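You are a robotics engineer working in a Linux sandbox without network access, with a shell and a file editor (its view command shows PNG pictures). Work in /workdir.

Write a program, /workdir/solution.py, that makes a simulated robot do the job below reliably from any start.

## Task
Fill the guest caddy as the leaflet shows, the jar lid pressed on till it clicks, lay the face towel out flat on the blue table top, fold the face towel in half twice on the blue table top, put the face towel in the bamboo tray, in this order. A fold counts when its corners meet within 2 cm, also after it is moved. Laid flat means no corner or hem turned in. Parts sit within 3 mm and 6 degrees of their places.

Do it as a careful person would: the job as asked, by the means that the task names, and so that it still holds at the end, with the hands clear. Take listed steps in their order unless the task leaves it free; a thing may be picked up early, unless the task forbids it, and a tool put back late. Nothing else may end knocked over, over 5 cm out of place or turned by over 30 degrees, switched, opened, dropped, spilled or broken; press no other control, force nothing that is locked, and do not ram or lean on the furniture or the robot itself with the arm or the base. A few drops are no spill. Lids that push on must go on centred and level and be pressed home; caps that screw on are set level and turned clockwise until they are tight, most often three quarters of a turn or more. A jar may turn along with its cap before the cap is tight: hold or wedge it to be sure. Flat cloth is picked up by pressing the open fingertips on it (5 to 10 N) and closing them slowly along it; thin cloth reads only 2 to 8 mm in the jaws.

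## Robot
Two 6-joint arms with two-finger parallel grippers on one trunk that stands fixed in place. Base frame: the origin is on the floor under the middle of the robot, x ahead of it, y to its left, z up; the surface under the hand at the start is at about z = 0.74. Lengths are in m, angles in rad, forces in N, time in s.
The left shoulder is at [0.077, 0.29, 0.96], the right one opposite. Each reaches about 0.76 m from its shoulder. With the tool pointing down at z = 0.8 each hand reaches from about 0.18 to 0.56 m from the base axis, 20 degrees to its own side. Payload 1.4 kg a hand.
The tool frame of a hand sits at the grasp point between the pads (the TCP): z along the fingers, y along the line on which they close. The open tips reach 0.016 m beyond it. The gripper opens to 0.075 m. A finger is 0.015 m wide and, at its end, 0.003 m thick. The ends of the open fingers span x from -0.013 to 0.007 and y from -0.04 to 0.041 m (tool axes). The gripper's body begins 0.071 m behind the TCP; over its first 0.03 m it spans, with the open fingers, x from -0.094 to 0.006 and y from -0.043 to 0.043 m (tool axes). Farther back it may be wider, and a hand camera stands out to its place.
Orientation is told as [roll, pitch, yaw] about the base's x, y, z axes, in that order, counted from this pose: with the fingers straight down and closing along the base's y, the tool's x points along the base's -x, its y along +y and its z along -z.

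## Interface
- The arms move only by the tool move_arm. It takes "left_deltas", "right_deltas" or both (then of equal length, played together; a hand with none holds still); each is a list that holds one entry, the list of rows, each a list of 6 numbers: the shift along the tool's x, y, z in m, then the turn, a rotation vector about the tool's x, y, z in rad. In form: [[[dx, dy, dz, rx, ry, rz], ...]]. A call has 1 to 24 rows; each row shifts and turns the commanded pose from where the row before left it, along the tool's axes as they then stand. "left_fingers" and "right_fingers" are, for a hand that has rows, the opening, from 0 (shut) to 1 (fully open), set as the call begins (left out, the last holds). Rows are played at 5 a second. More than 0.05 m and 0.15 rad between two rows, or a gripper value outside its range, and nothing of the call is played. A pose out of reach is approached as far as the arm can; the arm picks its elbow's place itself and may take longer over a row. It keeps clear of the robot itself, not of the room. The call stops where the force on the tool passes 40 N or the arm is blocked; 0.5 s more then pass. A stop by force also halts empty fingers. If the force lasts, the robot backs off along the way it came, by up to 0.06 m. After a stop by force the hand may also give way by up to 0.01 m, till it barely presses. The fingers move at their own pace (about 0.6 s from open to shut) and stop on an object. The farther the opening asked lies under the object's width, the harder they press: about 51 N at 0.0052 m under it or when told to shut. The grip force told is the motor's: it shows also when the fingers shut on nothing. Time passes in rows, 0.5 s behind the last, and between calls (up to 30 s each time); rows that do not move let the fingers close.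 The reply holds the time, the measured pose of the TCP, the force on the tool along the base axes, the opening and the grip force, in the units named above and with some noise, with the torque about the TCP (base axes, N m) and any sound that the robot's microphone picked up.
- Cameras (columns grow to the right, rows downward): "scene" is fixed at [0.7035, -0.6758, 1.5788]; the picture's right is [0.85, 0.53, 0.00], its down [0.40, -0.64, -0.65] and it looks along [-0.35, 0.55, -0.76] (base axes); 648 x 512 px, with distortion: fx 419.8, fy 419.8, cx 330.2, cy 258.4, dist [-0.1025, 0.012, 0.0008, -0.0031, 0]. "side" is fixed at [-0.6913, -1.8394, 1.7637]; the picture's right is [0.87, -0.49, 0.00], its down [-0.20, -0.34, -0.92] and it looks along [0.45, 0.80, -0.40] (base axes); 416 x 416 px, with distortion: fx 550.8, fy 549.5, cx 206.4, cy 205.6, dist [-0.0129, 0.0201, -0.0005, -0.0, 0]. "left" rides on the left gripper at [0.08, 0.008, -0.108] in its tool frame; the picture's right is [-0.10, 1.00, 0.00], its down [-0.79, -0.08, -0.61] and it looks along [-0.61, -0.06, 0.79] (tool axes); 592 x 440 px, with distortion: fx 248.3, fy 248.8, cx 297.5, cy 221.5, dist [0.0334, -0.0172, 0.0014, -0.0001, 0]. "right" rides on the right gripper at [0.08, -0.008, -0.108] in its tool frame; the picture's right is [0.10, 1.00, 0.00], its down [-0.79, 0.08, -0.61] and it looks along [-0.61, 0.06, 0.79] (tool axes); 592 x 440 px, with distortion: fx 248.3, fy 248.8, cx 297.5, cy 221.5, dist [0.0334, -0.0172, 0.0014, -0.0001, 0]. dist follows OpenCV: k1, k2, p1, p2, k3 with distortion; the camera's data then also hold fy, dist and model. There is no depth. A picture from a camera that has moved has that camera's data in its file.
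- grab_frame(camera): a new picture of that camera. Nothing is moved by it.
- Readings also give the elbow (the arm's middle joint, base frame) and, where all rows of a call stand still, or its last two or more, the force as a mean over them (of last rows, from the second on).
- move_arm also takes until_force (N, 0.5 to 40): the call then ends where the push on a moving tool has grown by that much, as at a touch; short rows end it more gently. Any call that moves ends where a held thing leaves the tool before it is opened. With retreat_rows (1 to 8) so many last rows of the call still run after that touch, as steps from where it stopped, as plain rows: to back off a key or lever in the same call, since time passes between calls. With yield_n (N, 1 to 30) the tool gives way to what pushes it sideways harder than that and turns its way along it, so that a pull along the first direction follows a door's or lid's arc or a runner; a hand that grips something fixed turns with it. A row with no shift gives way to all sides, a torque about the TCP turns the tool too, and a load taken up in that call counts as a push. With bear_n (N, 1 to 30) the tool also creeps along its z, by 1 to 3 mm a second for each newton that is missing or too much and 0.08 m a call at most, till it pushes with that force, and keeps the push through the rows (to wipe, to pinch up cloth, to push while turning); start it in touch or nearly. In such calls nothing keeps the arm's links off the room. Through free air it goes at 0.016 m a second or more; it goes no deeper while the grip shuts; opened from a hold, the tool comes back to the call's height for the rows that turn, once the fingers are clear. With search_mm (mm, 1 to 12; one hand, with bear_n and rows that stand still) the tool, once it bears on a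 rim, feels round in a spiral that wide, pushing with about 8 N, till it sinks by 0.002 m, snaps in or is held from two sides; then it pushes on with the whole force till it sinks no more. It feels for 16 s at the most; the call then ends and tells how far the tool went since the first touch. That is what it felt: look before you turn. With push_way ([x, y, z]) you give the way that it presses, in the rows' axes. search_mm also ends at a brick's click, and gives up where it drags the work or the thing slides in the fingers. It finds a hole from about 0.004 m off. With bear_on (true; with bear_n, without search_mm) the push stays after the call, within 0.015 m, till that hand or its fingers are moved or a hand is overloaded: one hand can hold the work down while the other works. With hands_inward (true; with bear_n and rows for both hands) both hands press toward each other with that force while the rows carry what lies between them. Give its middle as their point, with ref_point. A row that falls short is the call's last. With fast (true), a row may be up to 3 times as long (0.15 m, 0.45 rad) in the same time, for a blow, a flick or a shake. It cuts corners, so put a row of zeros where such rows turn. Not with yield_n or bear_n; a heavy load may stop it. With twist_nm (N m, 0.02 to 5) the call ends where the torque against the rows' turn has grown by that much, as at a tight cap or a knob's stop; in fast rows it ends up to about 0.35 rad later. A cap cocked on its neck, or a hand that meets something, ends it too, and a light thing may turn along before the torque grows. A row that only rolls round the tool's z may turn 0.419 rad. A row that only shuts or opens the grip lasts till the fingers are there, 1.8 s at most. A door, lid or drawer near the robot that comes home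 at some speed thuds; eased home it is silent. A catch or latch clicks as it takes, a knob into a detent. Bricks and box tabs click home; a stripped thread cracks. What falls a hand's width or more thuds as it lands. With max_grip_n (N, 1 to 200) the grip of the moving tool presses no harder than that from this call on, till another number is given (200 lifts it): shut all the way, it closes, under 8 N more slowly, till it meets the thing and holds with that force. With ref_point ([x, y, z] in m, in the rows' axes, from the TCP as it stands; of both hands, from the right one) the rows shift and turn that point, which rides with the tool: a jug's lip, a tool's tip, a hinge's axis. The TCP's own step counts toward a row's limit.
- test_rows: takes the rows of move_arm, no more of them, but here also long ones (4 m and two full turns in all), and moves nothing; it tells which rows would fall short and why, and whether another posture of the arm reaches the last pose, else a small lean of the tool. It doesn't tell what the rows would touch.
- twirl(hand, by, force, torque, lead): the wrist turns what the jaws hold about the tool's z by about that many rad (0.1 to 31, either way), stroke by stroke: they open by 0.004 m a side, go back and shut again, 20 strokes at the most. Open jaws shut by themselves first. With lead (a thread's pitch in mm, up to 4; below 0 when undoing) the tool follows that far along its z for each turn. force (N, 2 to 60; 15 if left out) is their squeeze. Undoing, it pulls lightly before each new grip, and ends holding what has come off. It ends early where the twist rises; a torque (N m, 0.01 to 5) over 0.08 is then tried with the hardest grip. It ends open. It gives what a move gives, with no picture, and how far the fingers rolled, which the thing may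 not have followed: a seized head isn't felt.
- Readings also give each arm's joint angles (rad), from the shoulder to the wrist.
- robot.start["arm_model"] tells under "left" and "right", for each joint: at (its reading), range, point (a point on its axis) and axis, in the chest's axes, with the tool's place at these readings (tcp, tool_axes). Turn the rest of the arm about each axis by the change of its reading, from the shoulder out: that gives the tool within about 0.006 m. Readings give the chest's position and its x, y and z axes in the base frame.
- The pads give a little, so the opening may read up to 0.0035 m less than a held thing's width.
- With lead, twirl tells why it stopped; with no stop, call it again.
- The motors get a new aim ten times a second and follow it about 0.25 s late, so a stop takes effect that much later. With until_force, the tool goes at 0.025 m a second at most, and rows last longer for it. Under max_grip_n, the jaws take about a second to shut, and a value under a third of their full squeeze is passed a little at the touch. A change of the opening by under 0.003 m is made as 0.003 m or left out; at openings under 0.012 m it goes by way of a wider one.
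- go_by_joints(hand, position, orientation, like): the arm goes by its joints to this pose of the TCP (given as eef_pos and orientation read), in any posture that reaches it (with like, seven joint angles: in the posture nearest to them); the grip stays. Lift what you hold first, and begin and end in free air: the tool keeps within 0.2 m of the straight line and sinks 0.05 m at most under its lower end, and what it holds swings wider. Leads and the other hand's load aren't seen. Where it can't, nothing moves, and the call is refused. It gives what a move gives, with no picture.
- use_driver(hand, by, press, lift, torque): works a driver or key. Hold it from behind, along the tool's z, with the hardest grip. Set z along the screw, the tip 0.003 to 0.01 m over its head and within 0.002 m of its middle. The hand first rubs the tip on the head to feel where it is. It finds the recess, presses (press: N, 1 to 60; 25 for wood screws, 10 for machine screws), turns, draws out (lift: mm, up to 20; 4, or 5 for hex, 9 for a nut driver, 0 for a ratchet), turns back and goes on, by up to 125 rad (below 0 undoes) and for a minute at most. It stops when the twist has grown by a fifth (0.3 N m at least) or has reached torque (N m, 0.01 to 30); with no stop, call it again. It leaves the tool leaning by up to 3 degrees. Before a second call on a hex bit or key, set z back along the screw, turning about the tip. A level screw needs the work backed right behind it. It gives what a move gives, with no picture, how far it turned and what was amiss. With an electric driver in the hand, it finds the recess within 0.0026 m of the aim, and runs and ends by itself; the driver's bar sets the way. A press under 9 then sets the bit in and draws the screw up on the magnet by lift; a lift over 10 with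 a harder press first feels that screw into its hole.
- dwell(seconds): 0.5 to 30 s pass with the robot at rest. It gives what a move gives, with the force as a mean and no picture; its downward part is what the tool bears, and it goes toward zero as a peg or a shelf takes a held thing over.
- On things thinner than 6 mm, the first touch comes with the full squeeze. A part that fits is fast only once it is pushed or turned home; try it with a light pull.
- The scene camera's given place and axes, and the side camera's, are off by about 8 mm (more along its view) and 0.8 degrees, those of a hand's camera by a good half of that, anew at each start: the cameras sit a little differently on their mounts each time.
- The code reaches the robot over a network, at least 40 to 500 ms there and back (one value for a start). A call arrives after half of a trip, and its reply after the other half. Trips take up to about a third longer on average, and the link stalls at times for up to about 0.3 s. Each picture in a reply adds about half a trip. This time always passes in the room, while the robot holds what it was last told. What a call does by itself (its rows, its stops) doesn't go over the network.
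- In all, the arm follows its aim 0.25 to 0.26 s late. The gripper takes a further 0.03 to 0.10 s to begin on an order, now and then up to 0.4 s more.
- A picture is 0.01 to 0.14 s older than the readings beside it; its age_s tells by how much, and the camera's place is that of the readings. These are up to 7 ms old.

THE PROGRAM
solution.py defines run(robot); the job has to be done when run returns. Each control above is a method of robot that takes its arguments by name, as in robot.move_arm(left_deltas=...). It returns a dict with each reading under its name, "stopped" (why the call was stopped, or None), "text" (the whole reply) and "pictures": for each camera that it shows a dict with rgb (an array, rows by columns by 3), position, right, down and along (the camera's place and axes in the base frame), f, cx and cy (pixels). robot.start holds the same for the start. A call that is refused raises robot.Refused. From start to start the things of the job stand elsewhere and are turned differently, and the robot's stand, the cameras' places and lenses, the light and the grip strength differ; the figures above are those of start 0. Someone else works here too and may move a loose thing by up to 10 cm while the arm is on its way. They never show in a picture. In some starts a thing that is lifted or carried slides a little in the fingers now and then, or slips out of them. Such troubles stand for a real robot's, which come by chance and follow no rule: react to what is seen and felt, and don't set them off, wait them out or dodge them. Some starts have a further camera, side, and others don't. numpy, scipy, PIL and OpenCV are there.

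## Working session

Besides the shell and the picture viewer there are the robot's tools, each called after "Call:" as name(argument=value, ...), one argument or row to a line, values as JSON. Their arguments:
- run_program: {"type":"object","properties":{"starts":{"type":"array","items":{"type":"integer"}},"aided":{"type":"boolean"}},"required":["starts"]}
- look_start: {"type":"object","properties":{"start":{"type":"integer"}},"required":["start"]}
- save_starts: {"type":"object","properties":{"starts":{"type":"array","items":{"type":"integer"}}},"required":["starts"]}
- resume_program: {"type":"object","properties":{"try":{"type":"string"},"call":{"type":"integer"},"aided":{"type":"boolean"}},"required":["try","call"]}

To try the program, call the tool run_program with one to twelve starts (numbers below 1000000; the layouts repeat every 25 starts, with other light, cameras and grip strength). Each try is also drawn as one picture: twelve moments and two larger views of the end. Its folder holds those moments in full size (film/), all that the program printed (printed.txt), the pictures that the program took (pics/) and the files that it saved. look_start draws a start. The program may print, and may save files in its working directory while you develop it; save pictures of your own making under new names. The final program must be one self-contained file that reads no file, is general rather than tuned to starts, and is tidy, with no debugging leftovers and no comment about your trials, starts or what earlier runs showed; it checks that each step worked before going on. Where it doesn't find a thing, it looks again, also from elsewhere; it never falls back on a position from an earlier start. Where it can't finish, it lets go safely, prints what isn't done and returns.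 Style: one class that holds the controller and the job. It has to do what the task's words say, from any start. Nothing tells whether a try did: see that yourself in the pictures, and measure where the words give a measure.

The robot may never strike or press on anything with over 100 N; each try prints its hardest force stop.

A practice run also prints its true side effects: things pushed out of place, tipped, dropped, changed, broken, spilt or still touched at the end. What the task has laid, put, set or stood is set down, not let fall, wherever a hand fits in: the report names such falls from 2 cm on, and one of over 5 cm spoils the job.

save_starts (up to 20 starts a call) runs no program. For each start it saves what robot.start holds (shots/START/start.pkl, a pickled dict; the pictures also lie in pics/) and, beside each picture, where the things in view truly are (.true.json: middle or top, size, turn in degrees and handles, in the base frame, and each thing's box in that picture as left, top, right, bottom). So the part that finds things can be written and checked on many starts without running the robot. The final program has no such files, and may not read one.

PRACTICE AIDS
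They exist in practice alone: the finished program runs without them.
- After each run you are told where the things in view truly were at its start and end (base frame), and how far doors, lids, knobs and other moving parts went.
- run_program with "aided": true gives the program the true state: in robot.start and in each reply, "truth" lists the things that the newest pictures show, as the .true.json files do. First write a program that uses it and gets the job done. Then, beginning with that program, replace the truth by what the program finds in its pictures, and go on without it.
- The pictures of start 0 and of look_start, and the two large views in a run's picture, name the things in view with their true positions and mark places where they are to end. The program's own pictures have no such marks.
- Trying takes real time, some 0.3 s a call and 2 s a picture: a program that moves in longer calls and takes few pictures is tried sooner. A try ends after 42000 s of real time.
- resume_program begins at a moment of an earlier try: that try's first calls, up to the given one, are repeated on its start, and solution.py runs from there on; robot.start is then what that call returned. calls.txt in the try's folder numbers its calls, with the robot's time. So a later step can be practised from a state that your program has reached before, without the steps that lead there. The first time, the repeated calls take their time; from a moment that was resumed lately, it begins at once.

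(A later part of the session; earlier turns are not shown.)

```bash
cd /workdir/dev; cat t_qc.py; ls -la /tmp/qc.pkl; sed -n 1,47p ../src/30_vision.py; sed -n 53,78p ../src/30_vision.py
```

```text
# near pictures of the quarter's free corner, with the true corners
from lib import *
import re
out=[]
for run in sys.argv[1:]:
  for d in sorted(glob.glob('/workdir/runs/%s_start*'%run)):
    L=open(d+'/log.txt').read().split('\n'); on=False; ks=[]
    for l in L:
        if re.search('STEP (tray|even)',l): on=True
        elif 'STEP' in l: on=False
        if on and 'near right' in l: ks.append(int(l[1:].split()[0])); on=False
    if not ks: continue
    r=d.split('/')[-1]; D=run_log(r); S=states(r)
    for b in ks:
        k=max(x for x in S if x<=b); J=job_at(D,S,k); J.robot.r=D['calls'][b-1][2]; v=J.look('right'); t=towel_truth(J.robot.r)
        if t: out.append((r[2:3]+'_'+r[9:]+':%d'%b,vars(v),np.array(t['own_corners'])))
pickle.dump(out,open('/tmp/qc.pkl','wb')); print(len(out))
-rw-r--r-- 1 agent agent 250108743 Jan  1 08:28 /tmp/qc.pkl


# ---------------------------------------------------------------------------- pictures

def make_view(picture):
    """A picture with its lens and its camera's place; axes holds right, down and along as rows."""
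    axes = np.array([picture["right"], picture["down"], picture["along"]], float)
    matrix = np.array([[picture["f"], 0.0, picture["cx"]],
                       [0.0, picture.get("fy", picture["f"]), picture["cy"]], [0.0, 0.0, 1.0]])
    return Record(rgb=np.asarray(picture["rgb"], np.float32), matrix=matrix,
                  dist=np.array(picture.get("dist", np.zeros(5)), float),
                  place=np.array(picture["position"], float), axes=rot(rotvec(axes)), masks={})


def project(view, points):
    local = (points - view.place) @ view.axes.T
    depth = np.maximum(local[..., 2], norm(local[..., :2]) / 8 + 1e-6)
    x, y = local[..., 0] / depth, local[..., 1] / depth
    k1, k2, p1, p2, k3 = view.dist
    r2 = np.minimum(x * x + y * y, 2.6)
    radial = 1 + r2 * (k1 + r2 * (k2 + r2 * k3))
    xy = np.stack([x * radial + 2 * p1 * x * y + p2 * (r2 + 2 * x * x),
                   y * radial + 2 * p2 * x * y + p1 * (r2 + 2 * y * y)], -1)
    return xy * np.diag(view.matrix)[:2] + view.matrix[:2, 2]


def on_plane(view, pixels, z):
    """Where the rays through the pixels meet the level z."""
    xy = cv2.undistortPoints(np.array(pixels, float).reshape(-1, 1, 2), view.matrix, view.dist)
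    rays = np.column_stack([xy[:, 0], np.ones(len(xy))]) @ view.axes
    return view.place + rays * ((z - view.place[2]) / np.minimum(rays[:, 2:], -1e-3))


def sample(image, pixels, outside=0.0):
    """The image at the given places, an array of shape (n, 2) or (n, m, 2)."""
    pixels = np.asarray(pixels, np.float32)
    grid = pixels.reshape(len(pixels), -1, 2)
    values = cv2.remap(image, grid[..., 0], grid[..., 1], cv2.INTER_LINEAR,
                       borderMode=cv2.BORDER_CONSTANT, borderValue=(outside,) * 3)
    return values.reshape(pixels.shape[:-1] + image.shape[2:])


def in_picture(view, pixels, border=3):
    size = np.array(view.rgb.shape[1::-1])
    return ((pixels >= border) & (pixels < size - border)).all(-1)


def table_colour(view):
    """The colour of the table top in this picture, or None where too little of it shows."""
    grid = np.mgrid[0.3:0.6:0.006, -0.45:0.5:0.006].reshape(2, -1).T
    pixels = project(view, np.column_stack([grid, np.full(len(grid), TABLE)]))
    pixels = pixels[in_picture(view, pixels)]
    if len(pixels) < 300:
        return None
    colours = sample(cv2.blur(view.rgb, (3, 3)), pixels) + 4
    chroma = np.log(colours[:, [0, 2]] / colours[:, [1]])
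    bluish = (chroma[:, 1] - chroma[:, 0] > -0.08) & (chroma[:, 0] > -0.35) \
        & (chroma[:, 0] < 0.12) & (chroma[:, 1] < 0.25) & (colours[:, 1] > 75)
    if bluish.sum() < max(250, 0.3 * len(pixels)):
        return None
    middle = np.median(chroma[bluish], 0)
    return np.median(colours[bluish & (norm(chroma - middle) < 0.06)], 0)


def balance(view, table):
    """Gives the view its colours as counted from the table's, and marks what is dark grey."""
    logs = np.log((cv2.GaussianBlur(view.rgb, (0, 0), 0.9) + 4) / table.astype(np.float32))
    view.red, view.blue = logs[..., 0] - logs[..., 1], logs[..., 2] - logs[..., 1]
    view.light = logs[..., 1]
    grey = (np.abs(view.red - 0.1) < 0.2) & (np.abs(view.blue + 0.12) < 0.22)
    dark = (grey & (view.light < -0.75)).astype(np.uint8)
    view.dark = cv2.morphologyEx(dark, cv2.MORPH_OPEN, np.ones((3, 3), np.uint8))
```

```bash
cd /workdir/dev; cat > t_qc.py <<'E'
# near pictures of the quarter's free corner, with the true corners; cached per run
from lib import *
import re
for run in sys.argv[1:]:
  out=[]
  for d in sorted(glob.glob('/workdir/runs/%s_start*'%run)):
    L=open(d+'/log.txt').read().split('\n'); on=False; ks=[]
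    for l in L:
        if re.search('STEP (tray|even)',l): on=True
        elif 'STEP' in l: on=False
        if 'see_towel neat' in l and '[[' in l: quad=np.array(eval(re.search(r'\[\[.*?\]\]',l)[0]))/1e3
        if on and 'near right' in l: ks.append((int(l[1:].split()[0]),'table',quad)); on=False
        if 'TRAYVIEW' in l: ks.append((int(l[1:].split()[0]),'tray',None))
        if 'NEARVIEW' in l: ks.append((int(l[1:].split()[0]),l.split()[3],quad))
        if 'see_towel neat' in l and ks and ks[-1][2] is None and '[[' in l: ks[-1]=(*ks[-1][:2],quad)
    if not ks: continue
    r=d.split('/')[-1]; D=run_log(r); S=states(r)
    for b,kind,quad in ks:
        k=max(x for x in S if x<=b); J=job_at(D,S,k); n=b
        while D['calls'][n-1][1].get('camera')!='right': n-=1
        c=[j for j in range(k,n+1) if D['calls'][j-1][1].get('camera')=='right']
        J.robot.r=min((D['calls'][j-1][2] for j in c),key=lambda rr:glare(make_view(rr['pictures']['right']))); v=J.look('right'); t=towel_truth(J.robot.r)
        if t and quad is not None:
            w={k:x for k,x in vars(v).items() if k in('matrix','dist','place','axes','own')}; w['rgb']=v.rgb.astype(np.uint8); w['table']=J.table['right']
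            out.append((r[2:3]+'_'+r[9:]+':%d'%b,w,np.array(t['own_corners']),kind,quad))
  pickle.dump(out,open('/workdir/dev/qc_%s.pkl'%run,'wb')); print(run,len(out))
E
python t_qc.py 056 & python t_qc.py 052 053 055; wait
cat > qc.py <<'E'
from lib import *
def samples(*runs):
    for f in sorted(glob.glob('/workdir/dev/qc_*.pkl')):
        if runs and f[-7:-4] not in runs: continue
        for name,w,c,kind,quad in pickle.load(open(f,'rb')):
            v=Record(**w,masks={}); v.rgb=v.rgb.astype(np.float32); balance(v,v.table); yield name,v,c,kind,quad
E
cat > e1.py <<'E'
from qc import *
ims=[]
for name,v,c,kind,quad in list(samples('056'))[::2][:24]:
    p=project(v,c); m=p.mean(0).astype(int); o=cv2.copyMakeBorder(v.rgb[...,::-1].astype(np.uint8),150,150,150,150,0)
    for q,z in zip(p,c[:,2]): cv2.circle(o,tuple((q+150).astype(int).tolist()),1,(0,0,255) if z==c[:,2].max() else (255,0,0),-1)
    o=cv2.resize(o[m[1]+150-65:m[1]+150+65,m[0]+150-65:m[0]+150+65][::-1,::-1],None,fx=1.8,fy=1.8)
    ims.append(cv2.putText(o,name+' '+kind,(3,12),0,.45,(0,0,0),1))
while len(ims)%6: ims.append(ims[0]*0)
cv2.imwrite('/workdir/view/a.png',np.vstack([np.hstack(ims[i:i+6]) for i in range(0,len(ims),6)]))
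E
python e1.py
```

```text
052 3
053 12
055 17
056 48
```

View /workdir/view/a.png

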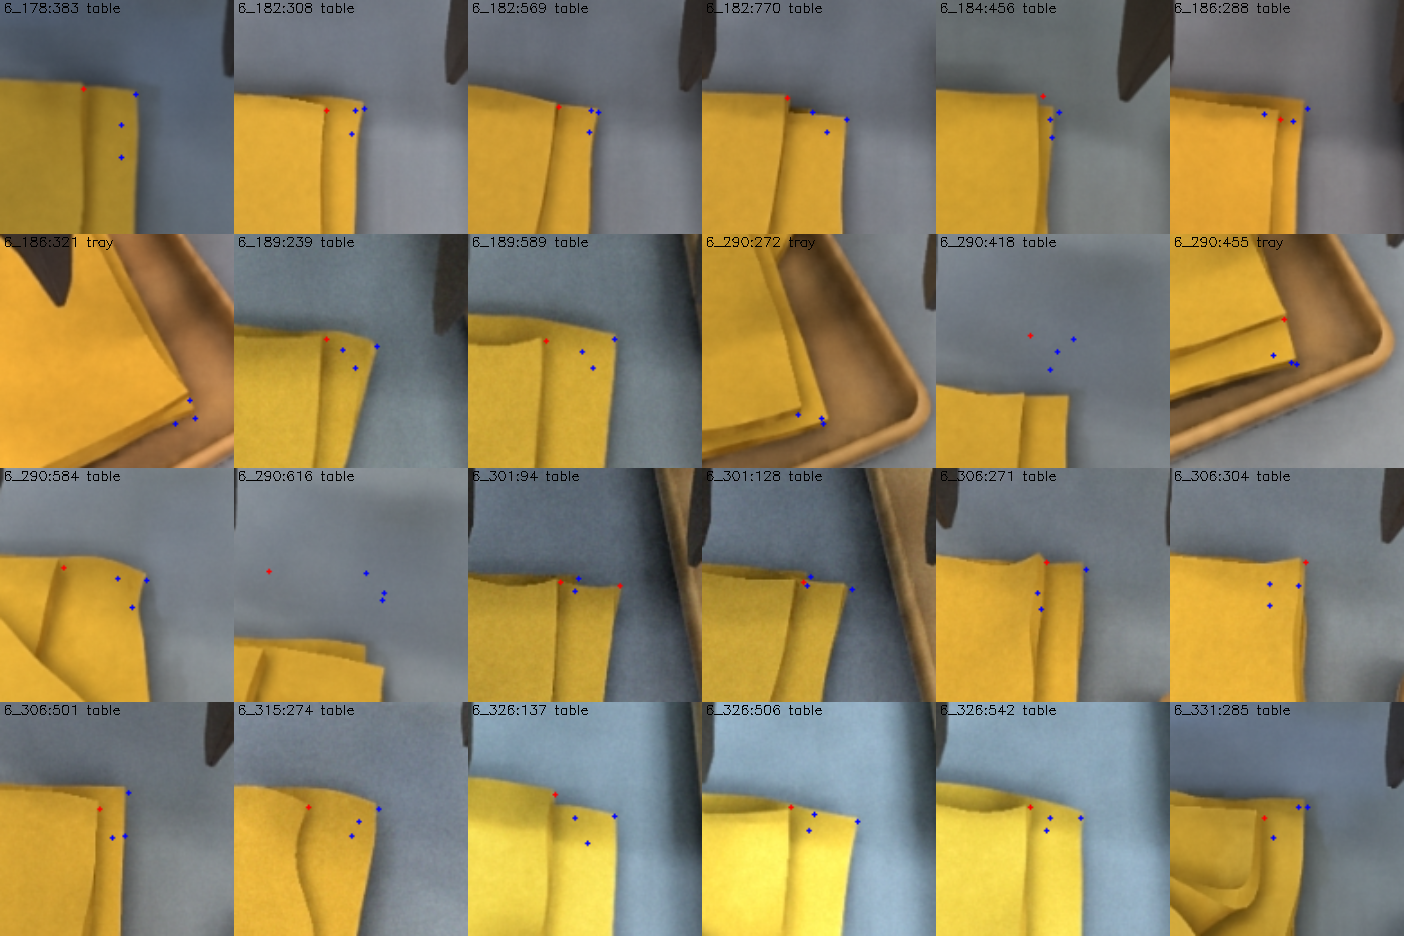

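```bash
cd /workdir/dev; cat > e1.py <<'E'
from qc import *
TH=float(os.environ.get('TH',.035))
def top_corner(view, corner, z, dbg=None):
    shade = np.log(view.rgb + 4).mean(-1) + 0.3 * np.clip(-view.blue - view.red, 0, 0.5) * 2
    shade = (np.log(view.rgb[..., :2] + 4).mean(-1) + np.minimum(-view.blue - view.red, 0.5)).astype(np.float32)
    sides = unit(corner.inward + np.outer([1.0, -1.0], turned_left(corner.inward)))
    across, along, local = np.arange(-0.015, 0.045, 0.0005), np.arange(0.008, 0.032, 0.001), np.array([0.012, 0.012])
    for i in (0, 1, 0):
        steps = []
        slants = np.linspace(-0.36, 0.36, 9)
        for slant in slants:
            grid = corner.xy + (across[:, None] + slant * (along - 0.02))[..., None] * sides[i] + (local[1 - i] + along)[:, None] * sides[1 - i]
            strip = sample(shade, project(view, np.insert(grid, 2, z, -1)))
            steps.append(np.percentile(np.roll(strip, -3, 0) - np.roll(strip, 3, 0), 30, 1)[3:-3])
        step = np.max(steps, 0)
        peaks = np.flatnonzero((step > TH) & (step == maximum_filter1d(step, 9)))
        k = peaks[-1] if len(peaks) else 27
        local[i] = across[3 + k] - 0.014 * slants[np.argmax(steps, 0)[k]] * (step[k]<.2)
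        if dbg is not None: dbg[i] = [(round(across[3+p]*1e3), round(float(step[p]), 2)) for p in np.flatnonzero((step > .02) & (step == maximum_filter1d(step, 9)))]
    return corner.xy + local @ sides
if __name__=='__main__':
  E=[];ims=[]
  for name,v,c,kind,quad in samples():
    i=1 if kind=='tray' else 2; k=corners_of(quad)[i]; dz=.004*(kind=='tray')
    try: k.xy=square_corner(v,k,TABLE+.014+dz)
    except Trouble: continue
    if norm(c[:,:2]-k.xy).min()>.016 or norm(c[:,:2]-k.xy).max()>.06: continue
    dbg={}; top=top_corner(v,k,TABLE+.021+dz,dbg); sides = unit(k.inward + np.outer([1.0, -1.0], turned_left(k.inward)))
    g=(top-k.xy)@sides.T*1e3; L=(c[:,:2]-k.xy)@sides.T*1e3; L-=L.min(0); t=L[c[:,2].argmax()]; w=norm(c[:,None,:2]-c[:,:2]).max()*1e3
    E.append([*(g-t),w,*g]); bad=np.abs(g-t).max()>6
    if bad: print(name,kind,'w%d'%w,'got',g.round(),'true',t.round(),dbg)
    if bad or len(sys.argv)>1:
        p=project(v,c); m=p.mean(0).astype(int); o=cv2.copyMakeBorder(v.rgb[...,::-1].astype(np.uint8),150,150,150,150,0)
        for q,z in zip(p,c[:,2]): cv2.circle(o,tuple((q+150).astype(int).tolist()),1,(0,0,255) if z==c[:,2].max() else (255,0,0),-1)
        cv2.circle(o,tuple((project(v,at(top,TABLE+.021+dz))+150).astype(int).tolist()),3,(0,140,0),1)
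        o=cv2.resize(o[m[1]+150-65:m[1]+150+65,m[0]+150-65:m[0]+150+65][::-1,::-1],None,fx=1.4,fy=1.4)
        ims.append(cv2.putText(o,name+' '+kind,(3,12),0,.45,(0,0,0),1))
  E=np.array(E); print(len(E),'median err',np.median(E[:,:2],0).round(1),'mad',np.median(np.abs(E[:,:2]-np.median(E[:,:2],0)),0).round(1))
  while len(ims)%7: ims.append(ims[0]*0)
  cv2.imwrite('/workdir/view/a.png',np.vstack([np.hstack(ims[i:i+7]) for i in range(0,len(ims),7)]))
E
python e1.py | cut -c1-190
```

```text
2_122:285 table w25 got [11. 20.] true [18.  0.] {0: [(3, 0.64), (17, 0.1)], 1: [(-13, 0.07), (-1, 1.15), (20, 0.32)]}
3_132:289 table w36 got [19. 18.] true [ 0. 23.] {0: [(3, 0.97), (14, 0.04)], 1: [(-1, 0.43), (18, 0.27)]}
3_132:305 table w37 got [ 9. 20.] true [ 0. 23.] {0: [(3, 0.94), (10, 0.05), (20, 0.03), (23, 0.03)], 1: [(-1, 0.86), (20, 0.27)]}
3_132:321 table w31 got [27. 17.] true [27.  0.] {0: [(3, 0.92), (12, 0.04), (26, 0.04)], 1: [(-13, 0.03), (-10, 0.02), (-1, 1.08), (17, 0.28)]}
3_142:485 table w35 got [39. 12.] true [31. 18.] {0: [(2, 1.16), (27, 0.27), (39, 0.23)], 1: [(-13, 0.02), (0, 1.15), (12, 0.35)]}
3_142:503 table w36 got [43.  3.] true [35. 11.] {0: [(2, 1.17), (24, 0.1), (32, 0.06), (43, 0.29)], 1: [(3, 0.82)]}
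5_172:329 table w20 got [30. 18.] true [ 4. 20.] {0: [(2, 0.87), (13, 0.05), (30, 0.04)], 1: [(-10, 0.04), (-1, 1.13), (18, 0.25)]}
5_172:343 table w20 got [20. 18.] true [ 0. 20.] {0: [(5, 0.74), (14, 0.03), (23, 0.07), (31, 0.03)], 1: [(-11, 0.06), (0, 1.17), (18, 0.19)]}
5_251:423 table w15 got [15. 12.] true [ 7. 12.] {0: [(2, 0.79), (9, 0.37), (16, 0.04)], 1: [(-10, 0.08), (-1, 1.15), (13, 0.21)]}
5_276:204 table w24 got [16. 23.] true [ 0. 22.] {0: [(3, 0.93), (16, 0.08)], 1: [(-1, 0.67), (23, 0.35)]}
5_276:366 table w11 got [23. 13.] true [ 7. 11.] {0: [(3, 0.99), (11, 0.03), (19, 0.02), (24, 0.05)], 1: [(-1, 1.2), (13, 0.31)]}
5_281:245 table w27 got [21. 32.] true [22. 22.] {0: [(7, 1.0), (21, 0.19)], 1: [(0, 0.74), (5, 0.23), (17, 0.19), (20, 0.15), (35, 0.04), (41, 0.02)]}
5_281:269 table w22 got [14.  7.] true [22.  5.] {0: [(6, 0.83), (11, 0.04), (18, 0.19)], 1: [(-1, 0.94), (7, 0.38), (22, 0.02), (26, 0.02)]}
5_281:287 table w26 got [15.  5.] true [25.  8.] {0: [(5, 0.67), (18, 0.19)], 1: [(-1, 0.82), (7, 0.19), (9, 0.19), (23, 0.03), (29, 0.03), (34, 0.03)]}
6_182:770 table w24 got [13. 25.] true [ 3. 24.] {0: [(4, 0.97), (13, 0.09)], 1: [(0, 1.08), (25, 0.37)]}
6_184:456 table w9 got [8. 5.] true [0. 7.] {0: [(4, 0.97), (11, 0.07)], 1: [(0, 0.85), (5, 0.26)]}
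6_186:304 table w19 got [14.  2.] true [6. 6.] {0: [(4, 0.56), (9, 0.48), (14, 0.12)], 1: [(3, 0.92)]}
6_189:223 table w27 got [10. 27.] true [8. 0.] {0: [(2, 0.73), (9, 0.32), (16, 0.06), (23, 0.03)], 1: [(3, 1.04), (27, 0.23)]}
6_290:398 table w29 got [ 1. 43.] true [ 5. 29.] {0: [(1, 0.71)], 1: [(0, 1.15), (25, 0.24), (32, 0.03), (38, 0.04)]}
6_290:568 table w27 got [40. 31.] true [10. 27.] {0: [(8, 0.79), (16, 0.03), (40, 0.22)], 1: [(2, 1.08), (31, 0.38)]}
6_290:584 table w33 got [37. 39.] true [10. 32.] {0: [(8, 0.85), (19, 0.03), (32, 0.09)], 1: [(0, 1.16), (36, 0.16)]}
6_301:94 table w24 got [17. 22.] true [10.  0.] {0: [(3, 0.54), (9, 0.37), (18, 0.04)], 1: [(-13, 0.03), (1, 1.18), (22, 0.33)]}
6_301:112 table w23 got [27. 23.] true [ 9. 23.] {0: [(3, 0.53), (7, 0.29), (14, 0.05), (26, 0.04)], 1: [(-12, 0.06), (2, 1.21), (23, 0.29)]}
6_301:128 table w21 got [27. 22.] true [12. 20.] {0: [(2, 0.55), (8, 0.36), (25, 0.03), (28, 0.05)], 1: [(-13, 0.05), (-9, 0.03), (3, 1.24), (22, 0.32)]}
6_301:144 table w19 got [27. 19.] true [12. 17.] {0: [(3, 0.64), (10, 0.28), (30, 0.04)], 1: [(-12, 0.06), (1, 1.21), (19, 0.28)]}
6_306:516 tray w63 got [12.  4.] true [20.  4.] {0: [(-13, 0.04), (4, 0.77), (12, 0.29)], 1: [(-1, 0.41), (4, 0.41)]}
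6_315:274 table w27 got [ 5. 19.] true [10. 26.] {0: [(5, 0.75), (25, 0.03)], 1: [(1, 1.26), (19, 0.26)]}
6_326:137 table w25 got [23. 25.] true [ 0. 25.] {0: [(2, 0.77), (22, 0.12)], 1: [(-12, 0.03), (-1, 1.07), (24, 0.18)]}
6_331:285 table w21 got [40. 32.] true [16. 17.] {0: [(3, 0.95), (11, 0.2), (39, 0.04)], 1: [(1, 0.86), (27, 0.05)]}
65 median err [ 2.3 -0.1] mad [3.7 1.8]
```

View /workdir/view/a.png

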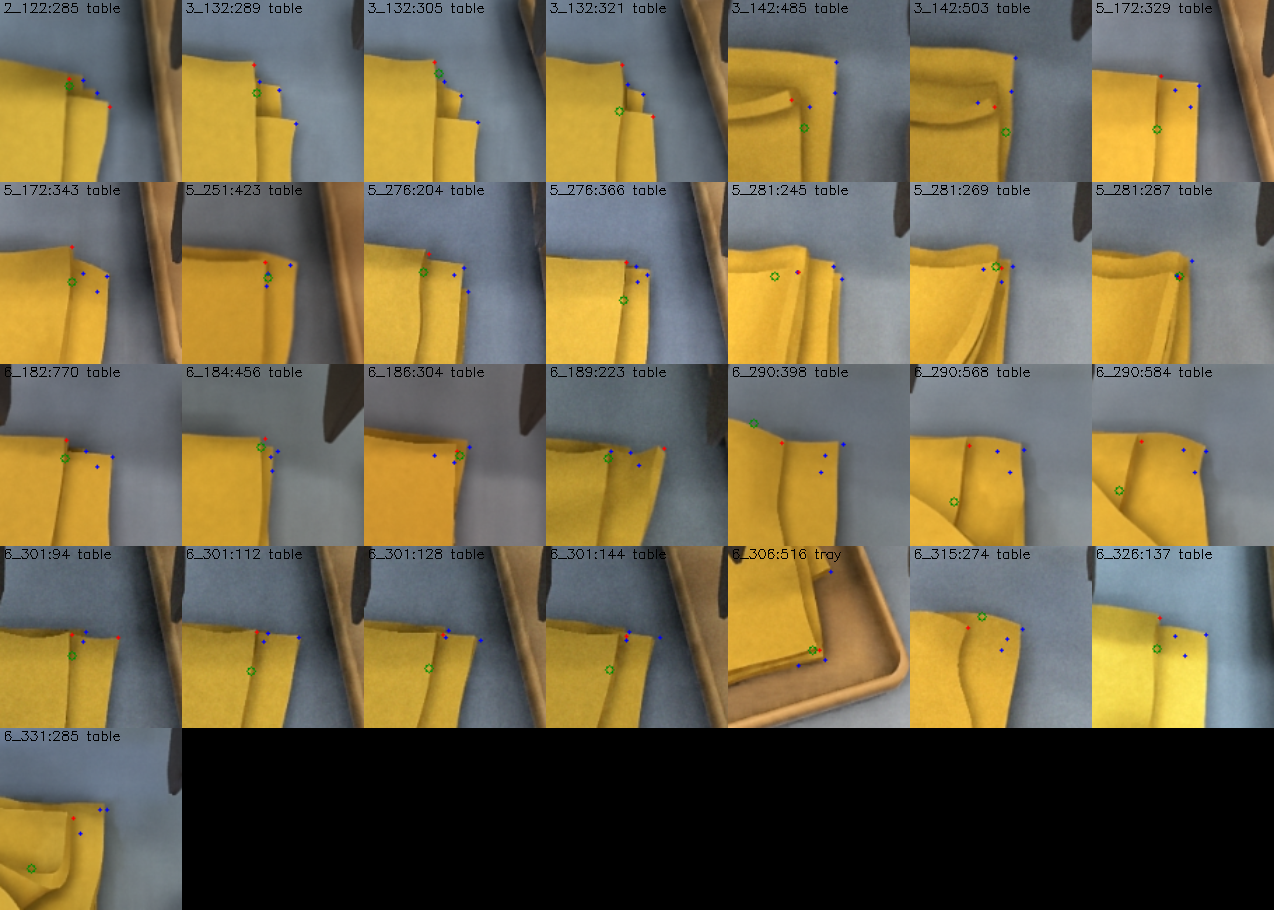

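```bash
cd /workdir/dev; cat >> e1.py <<'E'
  o=np.argsort(E[:,2]); print(' '.join('%d:%d,%d'%(w,a,u) for _,_,w,a,u in E[o]))
E
TH=.14 python e1.py | cut -c1-60,200-1200
```

```text
2_101:305 table w20 got [13. 20.] true [19. 18.] {0: [(3, 0.
2_122:285 table w25 got [ 3. 20.] true [18.  0.] {0: [(3, 0.
3_132:321 table w31 got [ 3. 16.] true [27.  0.] {0: [(3, 0.
3_142:485 table w35 got [39. 12.] true [31. 18.] {0: [(2, 1.
3_142:503 table w36 got [43.  3.] true [35. 11.] {0: [(2, 1.
5_281:269 table w22 got [14.  7.] true [22.  5.] {0: [(6, 0.
5_281:287 table w26 got [15.  5.] true [25.  8.] {0: [(5, 0.
6_189:223 table w27 got [ 9. 27.] true [8. 0.] {0: [(2, 0.72
6_189:256 tray w16 got [ 1. -2.] true [ 6. 16.] {0: [(-12, 0
6_290:568 table w27 got [40. 31.] true [10. 27.] {0: [(8, 0.
6_301:94 table w24 got [ 8. 23.] true [10.  0.] {0: [(4, 0.5
6_306:516 tray w63 got [12.  4.] true [20.  4.] {0: [(-13, 0
6_331:285 table w21 got [4. 1.] true [16. 17.] {0: [(5, 0.86
6_331:302 tray w18 got [0. 0.] true [10. 16.] {0: [(-13, 0.1
65 median err [-0.3 -0.1] mad [2.8 1.7]
9:3,5 11:2,14 11:1,7 12:3,8 12:4,9 14:1,15 15:1,5 15:5,11 15:13,19 20:5,18 20:2,19 20:5,20 20:12,21 20:3,18 21:3,20 21:4,4 21:11,16 21:4,1 21:8,20 21:3,20 22:14,7 23:7,22 24:8,22 24:3,25 24:5,16 24:2,23 25:2,26 25:2,19 26:14,5 26:9,22 26:9,24 26:2,22 27:9,26 27:39,30 27:5,24 27:15,16 29:2,25 29:15,27 30:13,30 31:12,19 31:3,15 33:7,37 35:39,11 36:2,17 36:43,3 37:2,19 63:12,3
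```

```bash
cd /workdir/dev; cat > e2.py <<'E'
import os; os.environ['TH']='.14'
from e1 import *
ims=[]
for name,v,c,kind,quad in samples('056'):
    if kind!='tray' and name!='6_331:285': continue
    i=1 if kind=='tray' else 2; k=corners_of(quad)[i]; dz=.004*(kind=='tray')
    try: k.xy=square_corner(v,k,TABLE+.014+dz)
    except Trouble: continue
    dbg={}; top=top_corner(v,k,TABLE+.021+dz,dbg); print(name,np.round(v.place-at(k.xy,TABLE),2),dbg)
    p=project(v,c); m=project(v,at(k.xy,TABLE+.02)).astype(int); o=cv2.copyMakeBorder(v.rgb[...,::-1].astype(np.uint8),150,150,150,150,0)
    for q,z in zip(p,c[:,2]): cv2.circle(o,tuple((q+150).astype(int).tolist()),1,(0,0,255) if z==c[:,2].max() else (255,0,0),-1)
    cv2.circle(o,tuple((project(v,at(top,TABLE+.021+dz))+150).astype(int).tolist()),3,(0,140,0),1)
    o=cv2.resize(o[m[1]+150-70:m[1]+150+70,m[0]+150-70:m[0]+150+70][::-1,::-1],None,fx=1.5,fy=1.5)
    ims.append(cv2.putText(o,name+' '+kind,(3,12),0,.45,(0,0,0),1))
while len(ims)%6: ims.append(ims[0]*0)
cv2.imwrite('/workdir/view/a.png',np.vstack([np.hstack(ims[i:i+6]) for i in range(0,len(ims),6)]))
E
python e2.py | cut -c1-200
```

```text
6_178:398 [-0.05  0.03  0.2 ] {0: [(-13, 0.11), (2, 0.66)], 1: [(-2, 0.72), (22, 0.21)]}
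6_182:586 [-0.03  0.06  0.2 ] {0: [(-13, 0.09), (1, 0.83)], 1: [(-13, 0.5), (-5, 0.03), (2, 1.03), (16, 0.38)]}
6_184:471 [-0.04  0.03  0.2 ] {0: [(-13, 0.06), (2, 0.79)], 1: [(-12, 0.04), (-2, 0.71), (7, 0.18)]}
6_186:321 [-0.06  0.04  0.2 ] {0: [(-13, 0.04), (2, 0.65)], 1: [(-9, 0.02), (-2, 0.61), (4, 0.3)]}
6_189:256 [-0.04  0.05  0.2 ] {0: [(-12, 0.1), (1, 0.69)], 1: [(-10, 0.05), (-1, 0.97), (16, 0.13)]}
6_290:272 [-0.04  0.03  0.19] {0: [(-13, 0.08), (3, 0.75), (12, 0.28)], 1: [(0, 0.42), (8, 0.32)]}
6_290:455 [-0.04  0.04  0.19] {0: [(-13, 0.1), (2, 0.77)], 1: [(-13, 0.31), (-1, 1.14), (16, 0.48)]}
6_306:516 [-0.06  0.02  0.21] {0: [(-13, 0.04), (4, 0.77), (12, 0.29)], 1: [(-1, 0.41), (4, 0.41)]}
6_326:154 [-0.05  0.05  0.2 ] {0: [(-10, 0.16), (2, 0.04)], 1: [(-13, 0.07), (-1, 0.17), (21, 0.12)]}
6_331:285 [-0.1  -0.02  0.17] {0: [(5, 0.86), (18, 0.03), (42, 0.04)], 1: [(1, 0.86), (27, 0.05)]}
6_331:302 [-0.05  0.02  0.2 ] {0: [(-13, 0.13), (1, 0.78)], 1: [(-13, 0.02), (0, 0.87), (19, 0.1)]}
```

View /workdir/view/a.png

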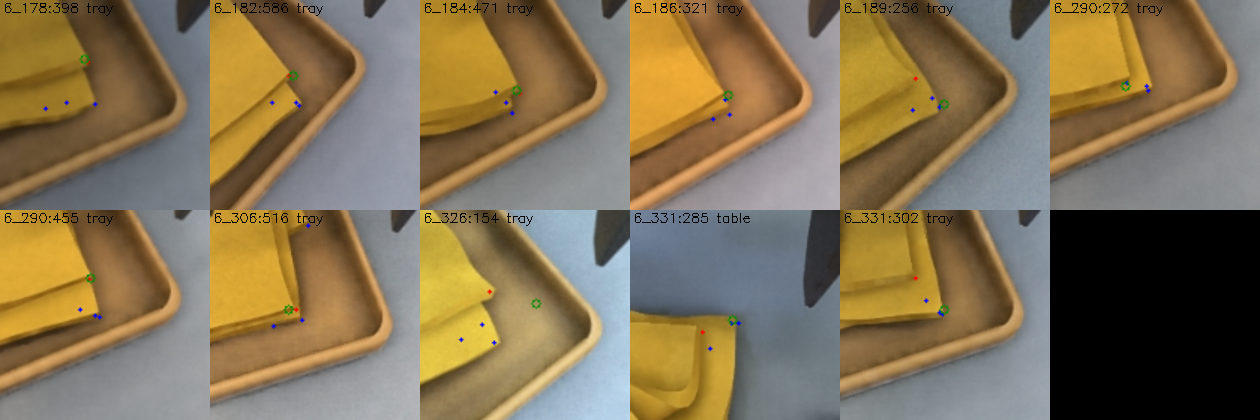

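```bash
cd /workdir/dev; cat > e2.py <<'E'
from qc import *
for name,v,c,kind,quad in samples('056'):
    if kind=='tray':
        k=corners_of(quad)[1]; m=c[:,:2].mean(0); out=[]
        for p in (at(m+.04*k.inward,.765),at(m+.1*k.inward,.765),at(m-.022*k.inward,.746)):
            x,y=project(v,p).astype(int); out.append('%s r%.2f b%.2f y%.2f m%.1f'%(v.rgb[y-2:y+3,x-2:x+3].mean((0,1)).astype(int),v.red[y,x],v.blue[y,x],-v.red[y,x]-v.blue[y,x],colour_mask(v,['towel'])[y,x]))
        print(name,v.table.astype(int),*out,sep=' | ')
D=run_log('056_start326'); S=states('056_start326'); ims=[]
for k in sorted(S):
    if 36<k<=46 or 436<k<=441:
        h=D['calls'][k-1][1]['camera']
        for j in range(k,k+4):
            if D['calls'][j-1][1].get('camera')!=h: break
            J=job_at(D,S,k); J.robot.r=D['calls'][j-1][2]; v=J.look(h); t=np.array(towel_truth(D['calls'][35 if k<100 else 430][2])['own_corners']); x,y=project(v,t.mean(0)).astype(int)
            print(k,j,h,'glare %.2f'%glare(v),J.table[h].astype(int),v.rgb[y,x],'r%.2f b%.2f m%.1f'%(v.red[y,x],v.blue[y,x],colour_mask(v,['towel'])[y,x]))
            ims.append(cv2.resize(np.hstack([v.rgb[...,::-1].astype(np.uint8),np.repeat((colour_mask(v,['towel'])*255).astype(np.uint8)[...,None],3,2)]),None,fx=.37,fy=.37))
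while len(ims)%3: ims.append(ims[0]*0)
cv2.imwrite('/workdir/view/a.png',np.vstack([np.hstack(ims[i:i+3]) for i in range(0,len(ims),3)]))
E
python e2.py | cut -c1-200; sed -n 5,12p ../src/20_shapes.py
```

```text
6_178:398 | [122 135 149] | [146 114  36] r0.34 b-1.17 y0.83 m1.0 | [154 121  38] r0.33 b-1.19 y0.85 m1.0 | [122  94  60] r0.36 b-0.53 y0.17 m0.0
6_182:586 | [131 137 146] | [205 156  51] r0.31 b-1.12 y0.81 m1.0 | [206 156  51] r0.31 b-1.13 y0.81 m1.0 | [170 131  90] r0.30 b-0.45 y0.14 m0.0
6_184:471 | [132 139 141] | [186 142  41] r0.31 b-1.19 y0.87 m1.0 | [204 156  46] r0.31 b-1.17 y0.86 m1.0 | [183 140  83] r0.31 b-0.50 y0.20 m0.0
6_186:321 | [134 132 135] | [231 166  52] r0.31 b-1.13 y0.82 m1.0 | [235 169  53] r0.30 b-1.13 y0.83 m1.0 | [237 170  54] r0.31 b-1.13 y0.83 m1.0
6_189:256 | [134 149 156] | [192 154  48] r0.32 b-1.15 y0.83 m1.0 | [190 153  48] r0.31 b-1.14 y0.82 m1.0 | [119  94  58] r0.33 b-0.49 y0.15 m0.0
6_290:272 | [162 170 176] | [189 144  44] r0.31 b-1.17 y0.85 m1.0 | [54 47 41] r0.18 b-0.16 y-0.02 m0.0 | [150 111  67] r0.34 b-0.52 y0.18 m0.0
6_290:455 | [174 183 189] | [222 171  54] r0.31 b-1.14 y0.83 m1.0 | [240 185  59] r0.31 b-1.14 y0.83 m1.0 | [139 111  84] r0.27 b-0.31 y0.04 m0.0
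6_306:516 | [159 166 172] | [198 151  46] r0.31 b-1.17 y0.86 m1.0 | [220 169  53] r0.31 b-1.13 y0.83 m1.0 | [188 141  82] r0.32 b-0.55 y0.22 m0.0
6_326:154 | [150 177 197] | [225 196  69] r0.30 b-1.11 y0.81 m1.0 | [225 199  71] r0.28 b-1.10 y0.82 m1.0 | [189 163 107] r0.31 b-0.51 y0.20 m0.0
6_331:302 | [145 160 172] | [173 139  46] r0.31 b-1.13 y0.82 m1.0 | [184 149  52] r0.30 b-1.07 y0.78 m1.0 | [162 125  73] r0.35 b-0.59 y0.24 m0.0
39 39 right glare 0.01 [148 175 196] [242. 212.  76.] r0.30 b-1.11 m1.0
42 42 left glare 0.00 [162 175 183] [239. 202.  74.] r0.25 b-1.03 m1.0
45 45 right glare 0.00 [79 82 80] [240. 217.  87.] r0.13 b-0.87 m0.3
437 437 left glare 0.00 [146 161 171] [242. 206.  77.] r0.26 b-1.00 m1.0
440 440 right glare 0.00 [80 82 81] [244. 221.  87.] r0.12 b-0.89 m0.3
# Colours as log(red / green) and log(blue / green), counted from the table's, with their spread.
COLOURS = {
    "table": (0.0, 0.0, 0.075, 0.075), "white": (0.125, -0.16, 0.09, 0.11),
    "wood": (0.3, -0.53, 0.17, 0.24), "towel": (0.32, -1.15, 0.25, 0.33),
    "pink": (0.45, -0.04, 0.19, 0.16), "purple": (0.35, 0.32, 0.21, 0.28),
    "teal": (-0.65, -0.07, 0.42, 0.18), "dark teal": (-1.05, -0.04, 0.35, 0.25),
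    "green": (-0.28, -0.54, 0.22, 0.27),
}
```

View /workdir/view/a.png

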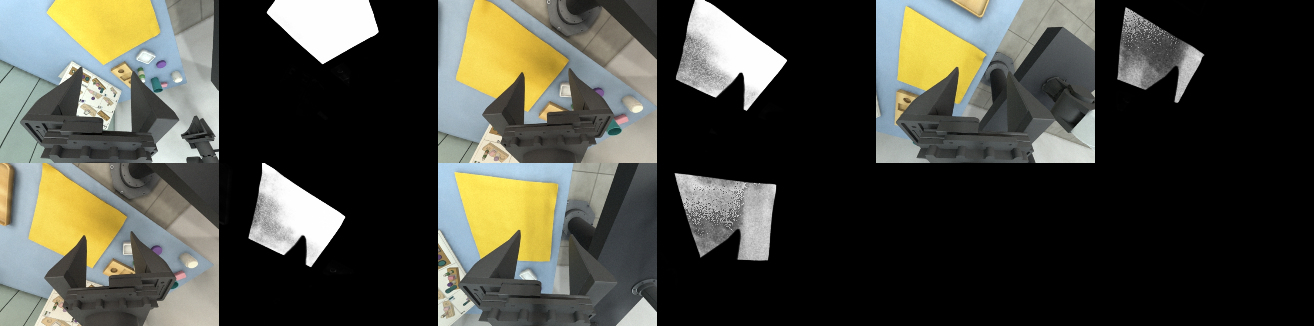

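```bash
cd /workdir; cp -r src dev/src_056; grep -n "table_colour\|hand_mask\|self.table\b\|self.table\[" src/*.py | cut -c1-150; grep -n "def hand_mask" -A16 src/*.py | cut -d- -f3- | cut -c1-130; sed -n 159,176p src/50_core.py; grep -n "^PITCHES\|^TIP\|^def tool_axes\|^def tip_at\|^def pose_of" -A3 src/*.py | cut -c1-150 | head -30; head -28 src/00_head.py | grep import
```

```text
src/30_vision.py:53:def table_colour(view):
src/37_body.py:34:def hand_mask(view, opening):
src/50_core.py:39:        self.cameras, self.table = {}, {}
src/50_core.py:56:            self.table[hand] = np.array([130.0, 145.0, 160.0])
src/50_core.py:150:        colour = table_colour(view)
src/50_core.py:151:        self.table[hand] = self.table[hand] if colour is None else colour
src/50_core.py:152:        balance(view, self.table[hand])
src/50_core.py:155:        view.own = hand_mask(view, self.reading[hand + "_opening"])
src/37_body.py:34:def hand_mask(view, opening):
    """Where the view's own hand hides the room."""
    canvas, level = np.zeros_like(view.dark), FINGER[:, 2]
    pieces = [FINGER[(level <= low[0]) & (level >= high[0])] + [0.0, opening / 2, 0.0]
              for low, high in zip(FINGER_CUTS, FINGER_CUTS[1:])]
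    draw_bodies(canvas, view, pieces + [piece * [1, -1, 1] for piece in pieces]
                + [block((-0.094, 0.007), (-0.075, 0.075), (-0.1, -0.06), 0.2)],
                view.tcp, view.tool)
    thick = cv2.morphologyEx(view.dark, cv2.MORPH_OPEN, np.ones((25, 25), np.uint8))
    thick[:len(thick) // 2] = 0
    return (cv2.dilate(canvas, np.ones((13, 13), np.uint8)) & view.dark
            | cv2.erode(canvas, np.ones((9, 9), np.uint8)) | thick)


def solid(p, axes, size, corner=0.0):
    """A box with rounded upright edges; p is the middle of its foot, size as for a shape."""
    return Record(middle=p + axes[:, 2] * size[2] / 2, axes=axes, corner=corner,
    def see_fingers(self, view):
        slope = self.view_slope(view, view.tcp, rides=True)
        before = slope @ self.spread @ slope.T + np.diag([0.004] * 3 + [0.0005] * 3) ** 2
        fit = fit_fingers(view, view.tcp, view.tool, before)
        if fit.share > 0.8:
            self.learn(slope, before, fit)
            self.place_camera(view)
            self.fingers_seen.add(view.hand)

    def covered(self, view, *but):
        """Mask of what hides other things in the view: the robot and the parts."""
        things = [(name, thing.p, thing.axes) for name, thing in self.things.items()
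                  if name in SEATS and name not in but and name not in self.held]
        for name, grip in self.held.items():
            if name not in but and grip.hand == view.hand:
                things.append((name, view.tcp + view.tool @ grip.p, view.tool @ grip.axes))
        return hidden_by(view, things)

src/10_geom.py:20:def tool_axes(yaw=0.0, pitch=0.0, roll=0.0):
src/10_geom.py-21-    """Axes of a hand that faces the way of yaw; its fingers point ahead by pitch, left by roll."""
src/10_geom.py-22-    return yawed(yaw) @ rot([roll, 0.0, 0.0]) @ rot([0.0, -pitch, 0.0]) @ DOWN
src/10_geom.py-23-
--
src/37_body.py:5:TIP = np.array([0.001, 0.0, 0.016])   # middle of the fingers' ends, in the tool frame
src/37_body.py-6-PAD = np.array([-0.002, 0.0, 0.016])  # where the pads take a part, at their ends
src/37_body.py-7-
src/37_body.py-8-
--
src/37_body.py:109:def tip_at(tip, axes):
src/37_body.py-110-    """The pose that puts the fingers' ends at a place."""
src/37_body.py-111-    return tip - axes @ TIP, axes
src/37_body.py-112-
--
src/37_body.py:118:def pose_of(spot):
src/37_body.py-119-    return tip_at(spot.tip, tool_axes(*spot.attitude))
src/37_body.py-120-
src/37_body.py-121-
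--
src/50_core.py:24:PITCHES = (0.0, 0.15, 0.3, 0.45, 0.6, 0.7, -0.2, -0.4, -0.6)
src/50_core.py-25-
src/50_core.py-26-
src/50_core.py-27-class GuestCaddyJob:
from collections import namedtuple
from contextlib import suppress
from functools import partial
from itertools import permutations, product
from types import SimpleNamespace as Record
import cv2
import numpy as np
from scipy.ndimage import gaussian_filter, gaussian_filter1d, map_coordinates, maximum_filter1d
from scipy.spatial.distance import cdist
from scipy.spatial.transform import Rotation
```

```bash
cd /workdir/dev; cat ed.py; cat > e3x.py <<'E'
from ed import edit
edit('src/30_vision.py',
("    pixels = pixels[in_picture(view, pixels)]\n    if len(pixels) < 300:","    pixels = pixels[in_picture(view, pixels) & (sample(view.own, pixels) == 0)]\n    if len(pixels) < 300:"))
edit('src/50_core.py',
("        colour = table_colour(view)\n","        balance(view, self.table[hand])\n        view.own = hand_mask(view, self.reading[hand + \"_opening\"])\n        colour = table_colour(view)\n"))
edit('src/65_parts.py',
("            for _ in range(3):\n                goal = raised(self.carry_pose(name, self.seat(name)), depth + 0.016)","            for again in range(3):\n                goal = raised(self.carry_pose(name, self.seat(name)), depth + 0.016)"),
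('if "caddy" not in view.landmarks:\n                    self.travel({hand: self.vantage(hand, self.things["caddy"].p + circle(0.13, 0.0))})\n                    self.look(hand)\n                elif norm(',
 'if "caddy" not in view.landmarks and not again:\n                    self.find_anew("caddy", hand, self.vantage(hand, self.things["caddy"].p + circle(0.13, 0.0)))\n                elif norm('))
E
sed -n 1,60p ../src/60_find.py; sed -n 176,217p ../src/50_core.py
```

```text
def edit(p,*pairs):
    p='/workdir/'+p; s=open(p).read()
    for pr in pairs:
        if len(pr)==2:
            assert s.count(pr[0])>=1,(p,pr[0]); s=s.replace(*pr)
        else:
            a=s.index(pr[0]); b=s.index(pr[1],a+1) if pr[1] else len(s); s=s[:a]+pr[2]+s[b:]
    open(p,'w').write(s)

    # ------------------------------------------------------------------------ finding things

    def survey(self, hands, shift=0.0):
        """Pictures from the hands' lookouts, or from beside them."""
        views = []
        for lookouts in zip(*(LOOKOUTS[hand] for hand in hands)):
            self.travel({hand: self.lifted(hand, (at([x + 0.4 * shift, y - SIDE[hand] * shift], 0.99),
                                                  tool_axes(yaw + 4 * shift, pitch)), 0.0)
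                         for hand, (x, y, yaw, pitch) in zip(hands, lookouts)},
                        None if self.held else OPENING)
            views += [self.look(hand) for hand in hands]
        for view in views:
            self.place_camera(view)
        return views

    def see_room(self, views):
        """Finds the table's front edge and the leaflet."""
        table, _ = plan_map(views, [colour_mask(view, ["table"]) for view in views], TABLE)
        white, _ = plan_map(views, [colour_mask(view, ["white"]) for view in views], TABLE)
        beyond, _ = plan_map(views, [view.light < -0.45 for view in views], TABLE)
        ahead = PLAN[..., 0] - self.things["caddy"].p[0]
        front = straight_edge(beyond * (ahead < -0.1), table)
        leaflet = straight_edge(table * (ahead > 0.0), white)
        if front is not None:
            self.table_front = front[:, 0].max()
        if leaflet is not None:
            self.leaflet = leaflet_solid(leaflet, table)

    def level(self, name, xy, tilt=0.0):
        """The height of what a part at this place rests on."""
        seat, caddy = self.seat(name), solid_of("caddy", self.things["caddy"])
        if (not tilt and norm(xy[:2] - seat.p[:2]) < 0.007
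                and set(HOLDS[name].bed) <= {"caddy", *self.seated}):
            return seat.p[2]
        return TABLE + 2 * caddy.half[2] * (gaps(at(xy, TABLE + 0.01)[None], [caddy])[0] < 0)

    def appearance(self, view, name, z):
        """The shape that a part shows as it stands at a level, and the mask of what hides it."""
        if z != self.seat(name).p[2]:
            return name, self.covered(view, name)
        return "sunken " * (name != "lid") + name, self.covered(view, name, *HOLDS[name].bed)

    def see_part(self, views, name, near=None):
        """Finds a part, anywhere or near a place; tells if it did.  After a mishap it may lie on
        its side."""
        def allowed(x, y):
            point = np.array([[x, y, TABLE + 0.01]])
            return (self.near_edge() < x < self.things["caddy"].p[0] + 0.2 and -0.3 < y < 0.68
                    and gaps(point, self.solids(*SHAPES)).min() > 0.0
                    and (near is None or norm(point[0, :2] - near[:2]) < 0.16))

        def seeds(view, z, tilt):
            if z == seat.p[2]:
                return [(*seat.p[:2], yaw_of(seat.axes))]
            return [seed for seed in blob_seeds(view, name, self.covered(view, name), allowed, z, tilt)
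                    if z == TABLE or self.level(name, np.array(seed)) > TABLE]

        def best_near(view, poses, z, tilt):
            looks, hidden = self.appearance(view, name, z)

    def see_landmark(self, view, name):
        """Fits the caddy or the tray where it is known to be; failing that, wherever it shows."""
        hidden, entries = self.covered(view), LANDMARK[name]
        mask = colour_mask(view, SHAPES[name].colours)
        if name in self.things:
            thing = self.things[name]
            shown = overlap(view, name, mask, hidden, thing.p, thing.axes)[1]
            if shown < 0.12:
                return False
            self.spread[entries, entries] += np.square([0.0002, 0.0002, 0.001])
            found = locate(view, name, [self.mean[entries]], hidden)
            if any(self.fit_landmark(view, name, hidden, start) for start in (found, thing) if start):
                return True
            if shown < 0.3:
                return False
        found = locate(view, name, blob_seeds(view, name, hidden, on_table), hidden)
        if found is None or found.score < 0.45:
            return False
        saved = self.mean.copy(), self.spread.copy(), dict(self.things)
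        yaw = wrap(heading(found.axes[:, 0]), min(SHAPES[name].period, np.pi))
        for half_turn in (0.0, np.pi)[:1 + (name == "caddy")]:
            found.axes = yawed(yaw + half_turn)
            self.reset(entries, [0.1, 0.1, 0.3], [*found.p[:2], yaw + half_turn])
            self.things[name] = found
            if self.fit_landmark(view, name, hidden, found, least=130):
                return True
        self.mean, self.spread, self.things = saved
        return False

    def fit_landmark(self, view, name, hidden, start, least=50):
        thing = self.things[name]
        slope = self.view_slope(view, thing.p)
        slope[[3, 4, 2], LANDMARK[name]] = 1.0
        before = slope @ self.spread @ slope.T + np.diag([0.001] * 3 + [0.0002] * 3) ** 2
        fit = fit_thing(view, name, thing.p, thing.axes, before, hidden, start)
        surprise = fit.twist @ np.linalg.solve(before, fit.twist)
        if fit.share < 0.6 or fit.count < least or surprise > 60:
            return False
        self.learn(slope, before, fit)
        self.place_camera(view)
        return True
```

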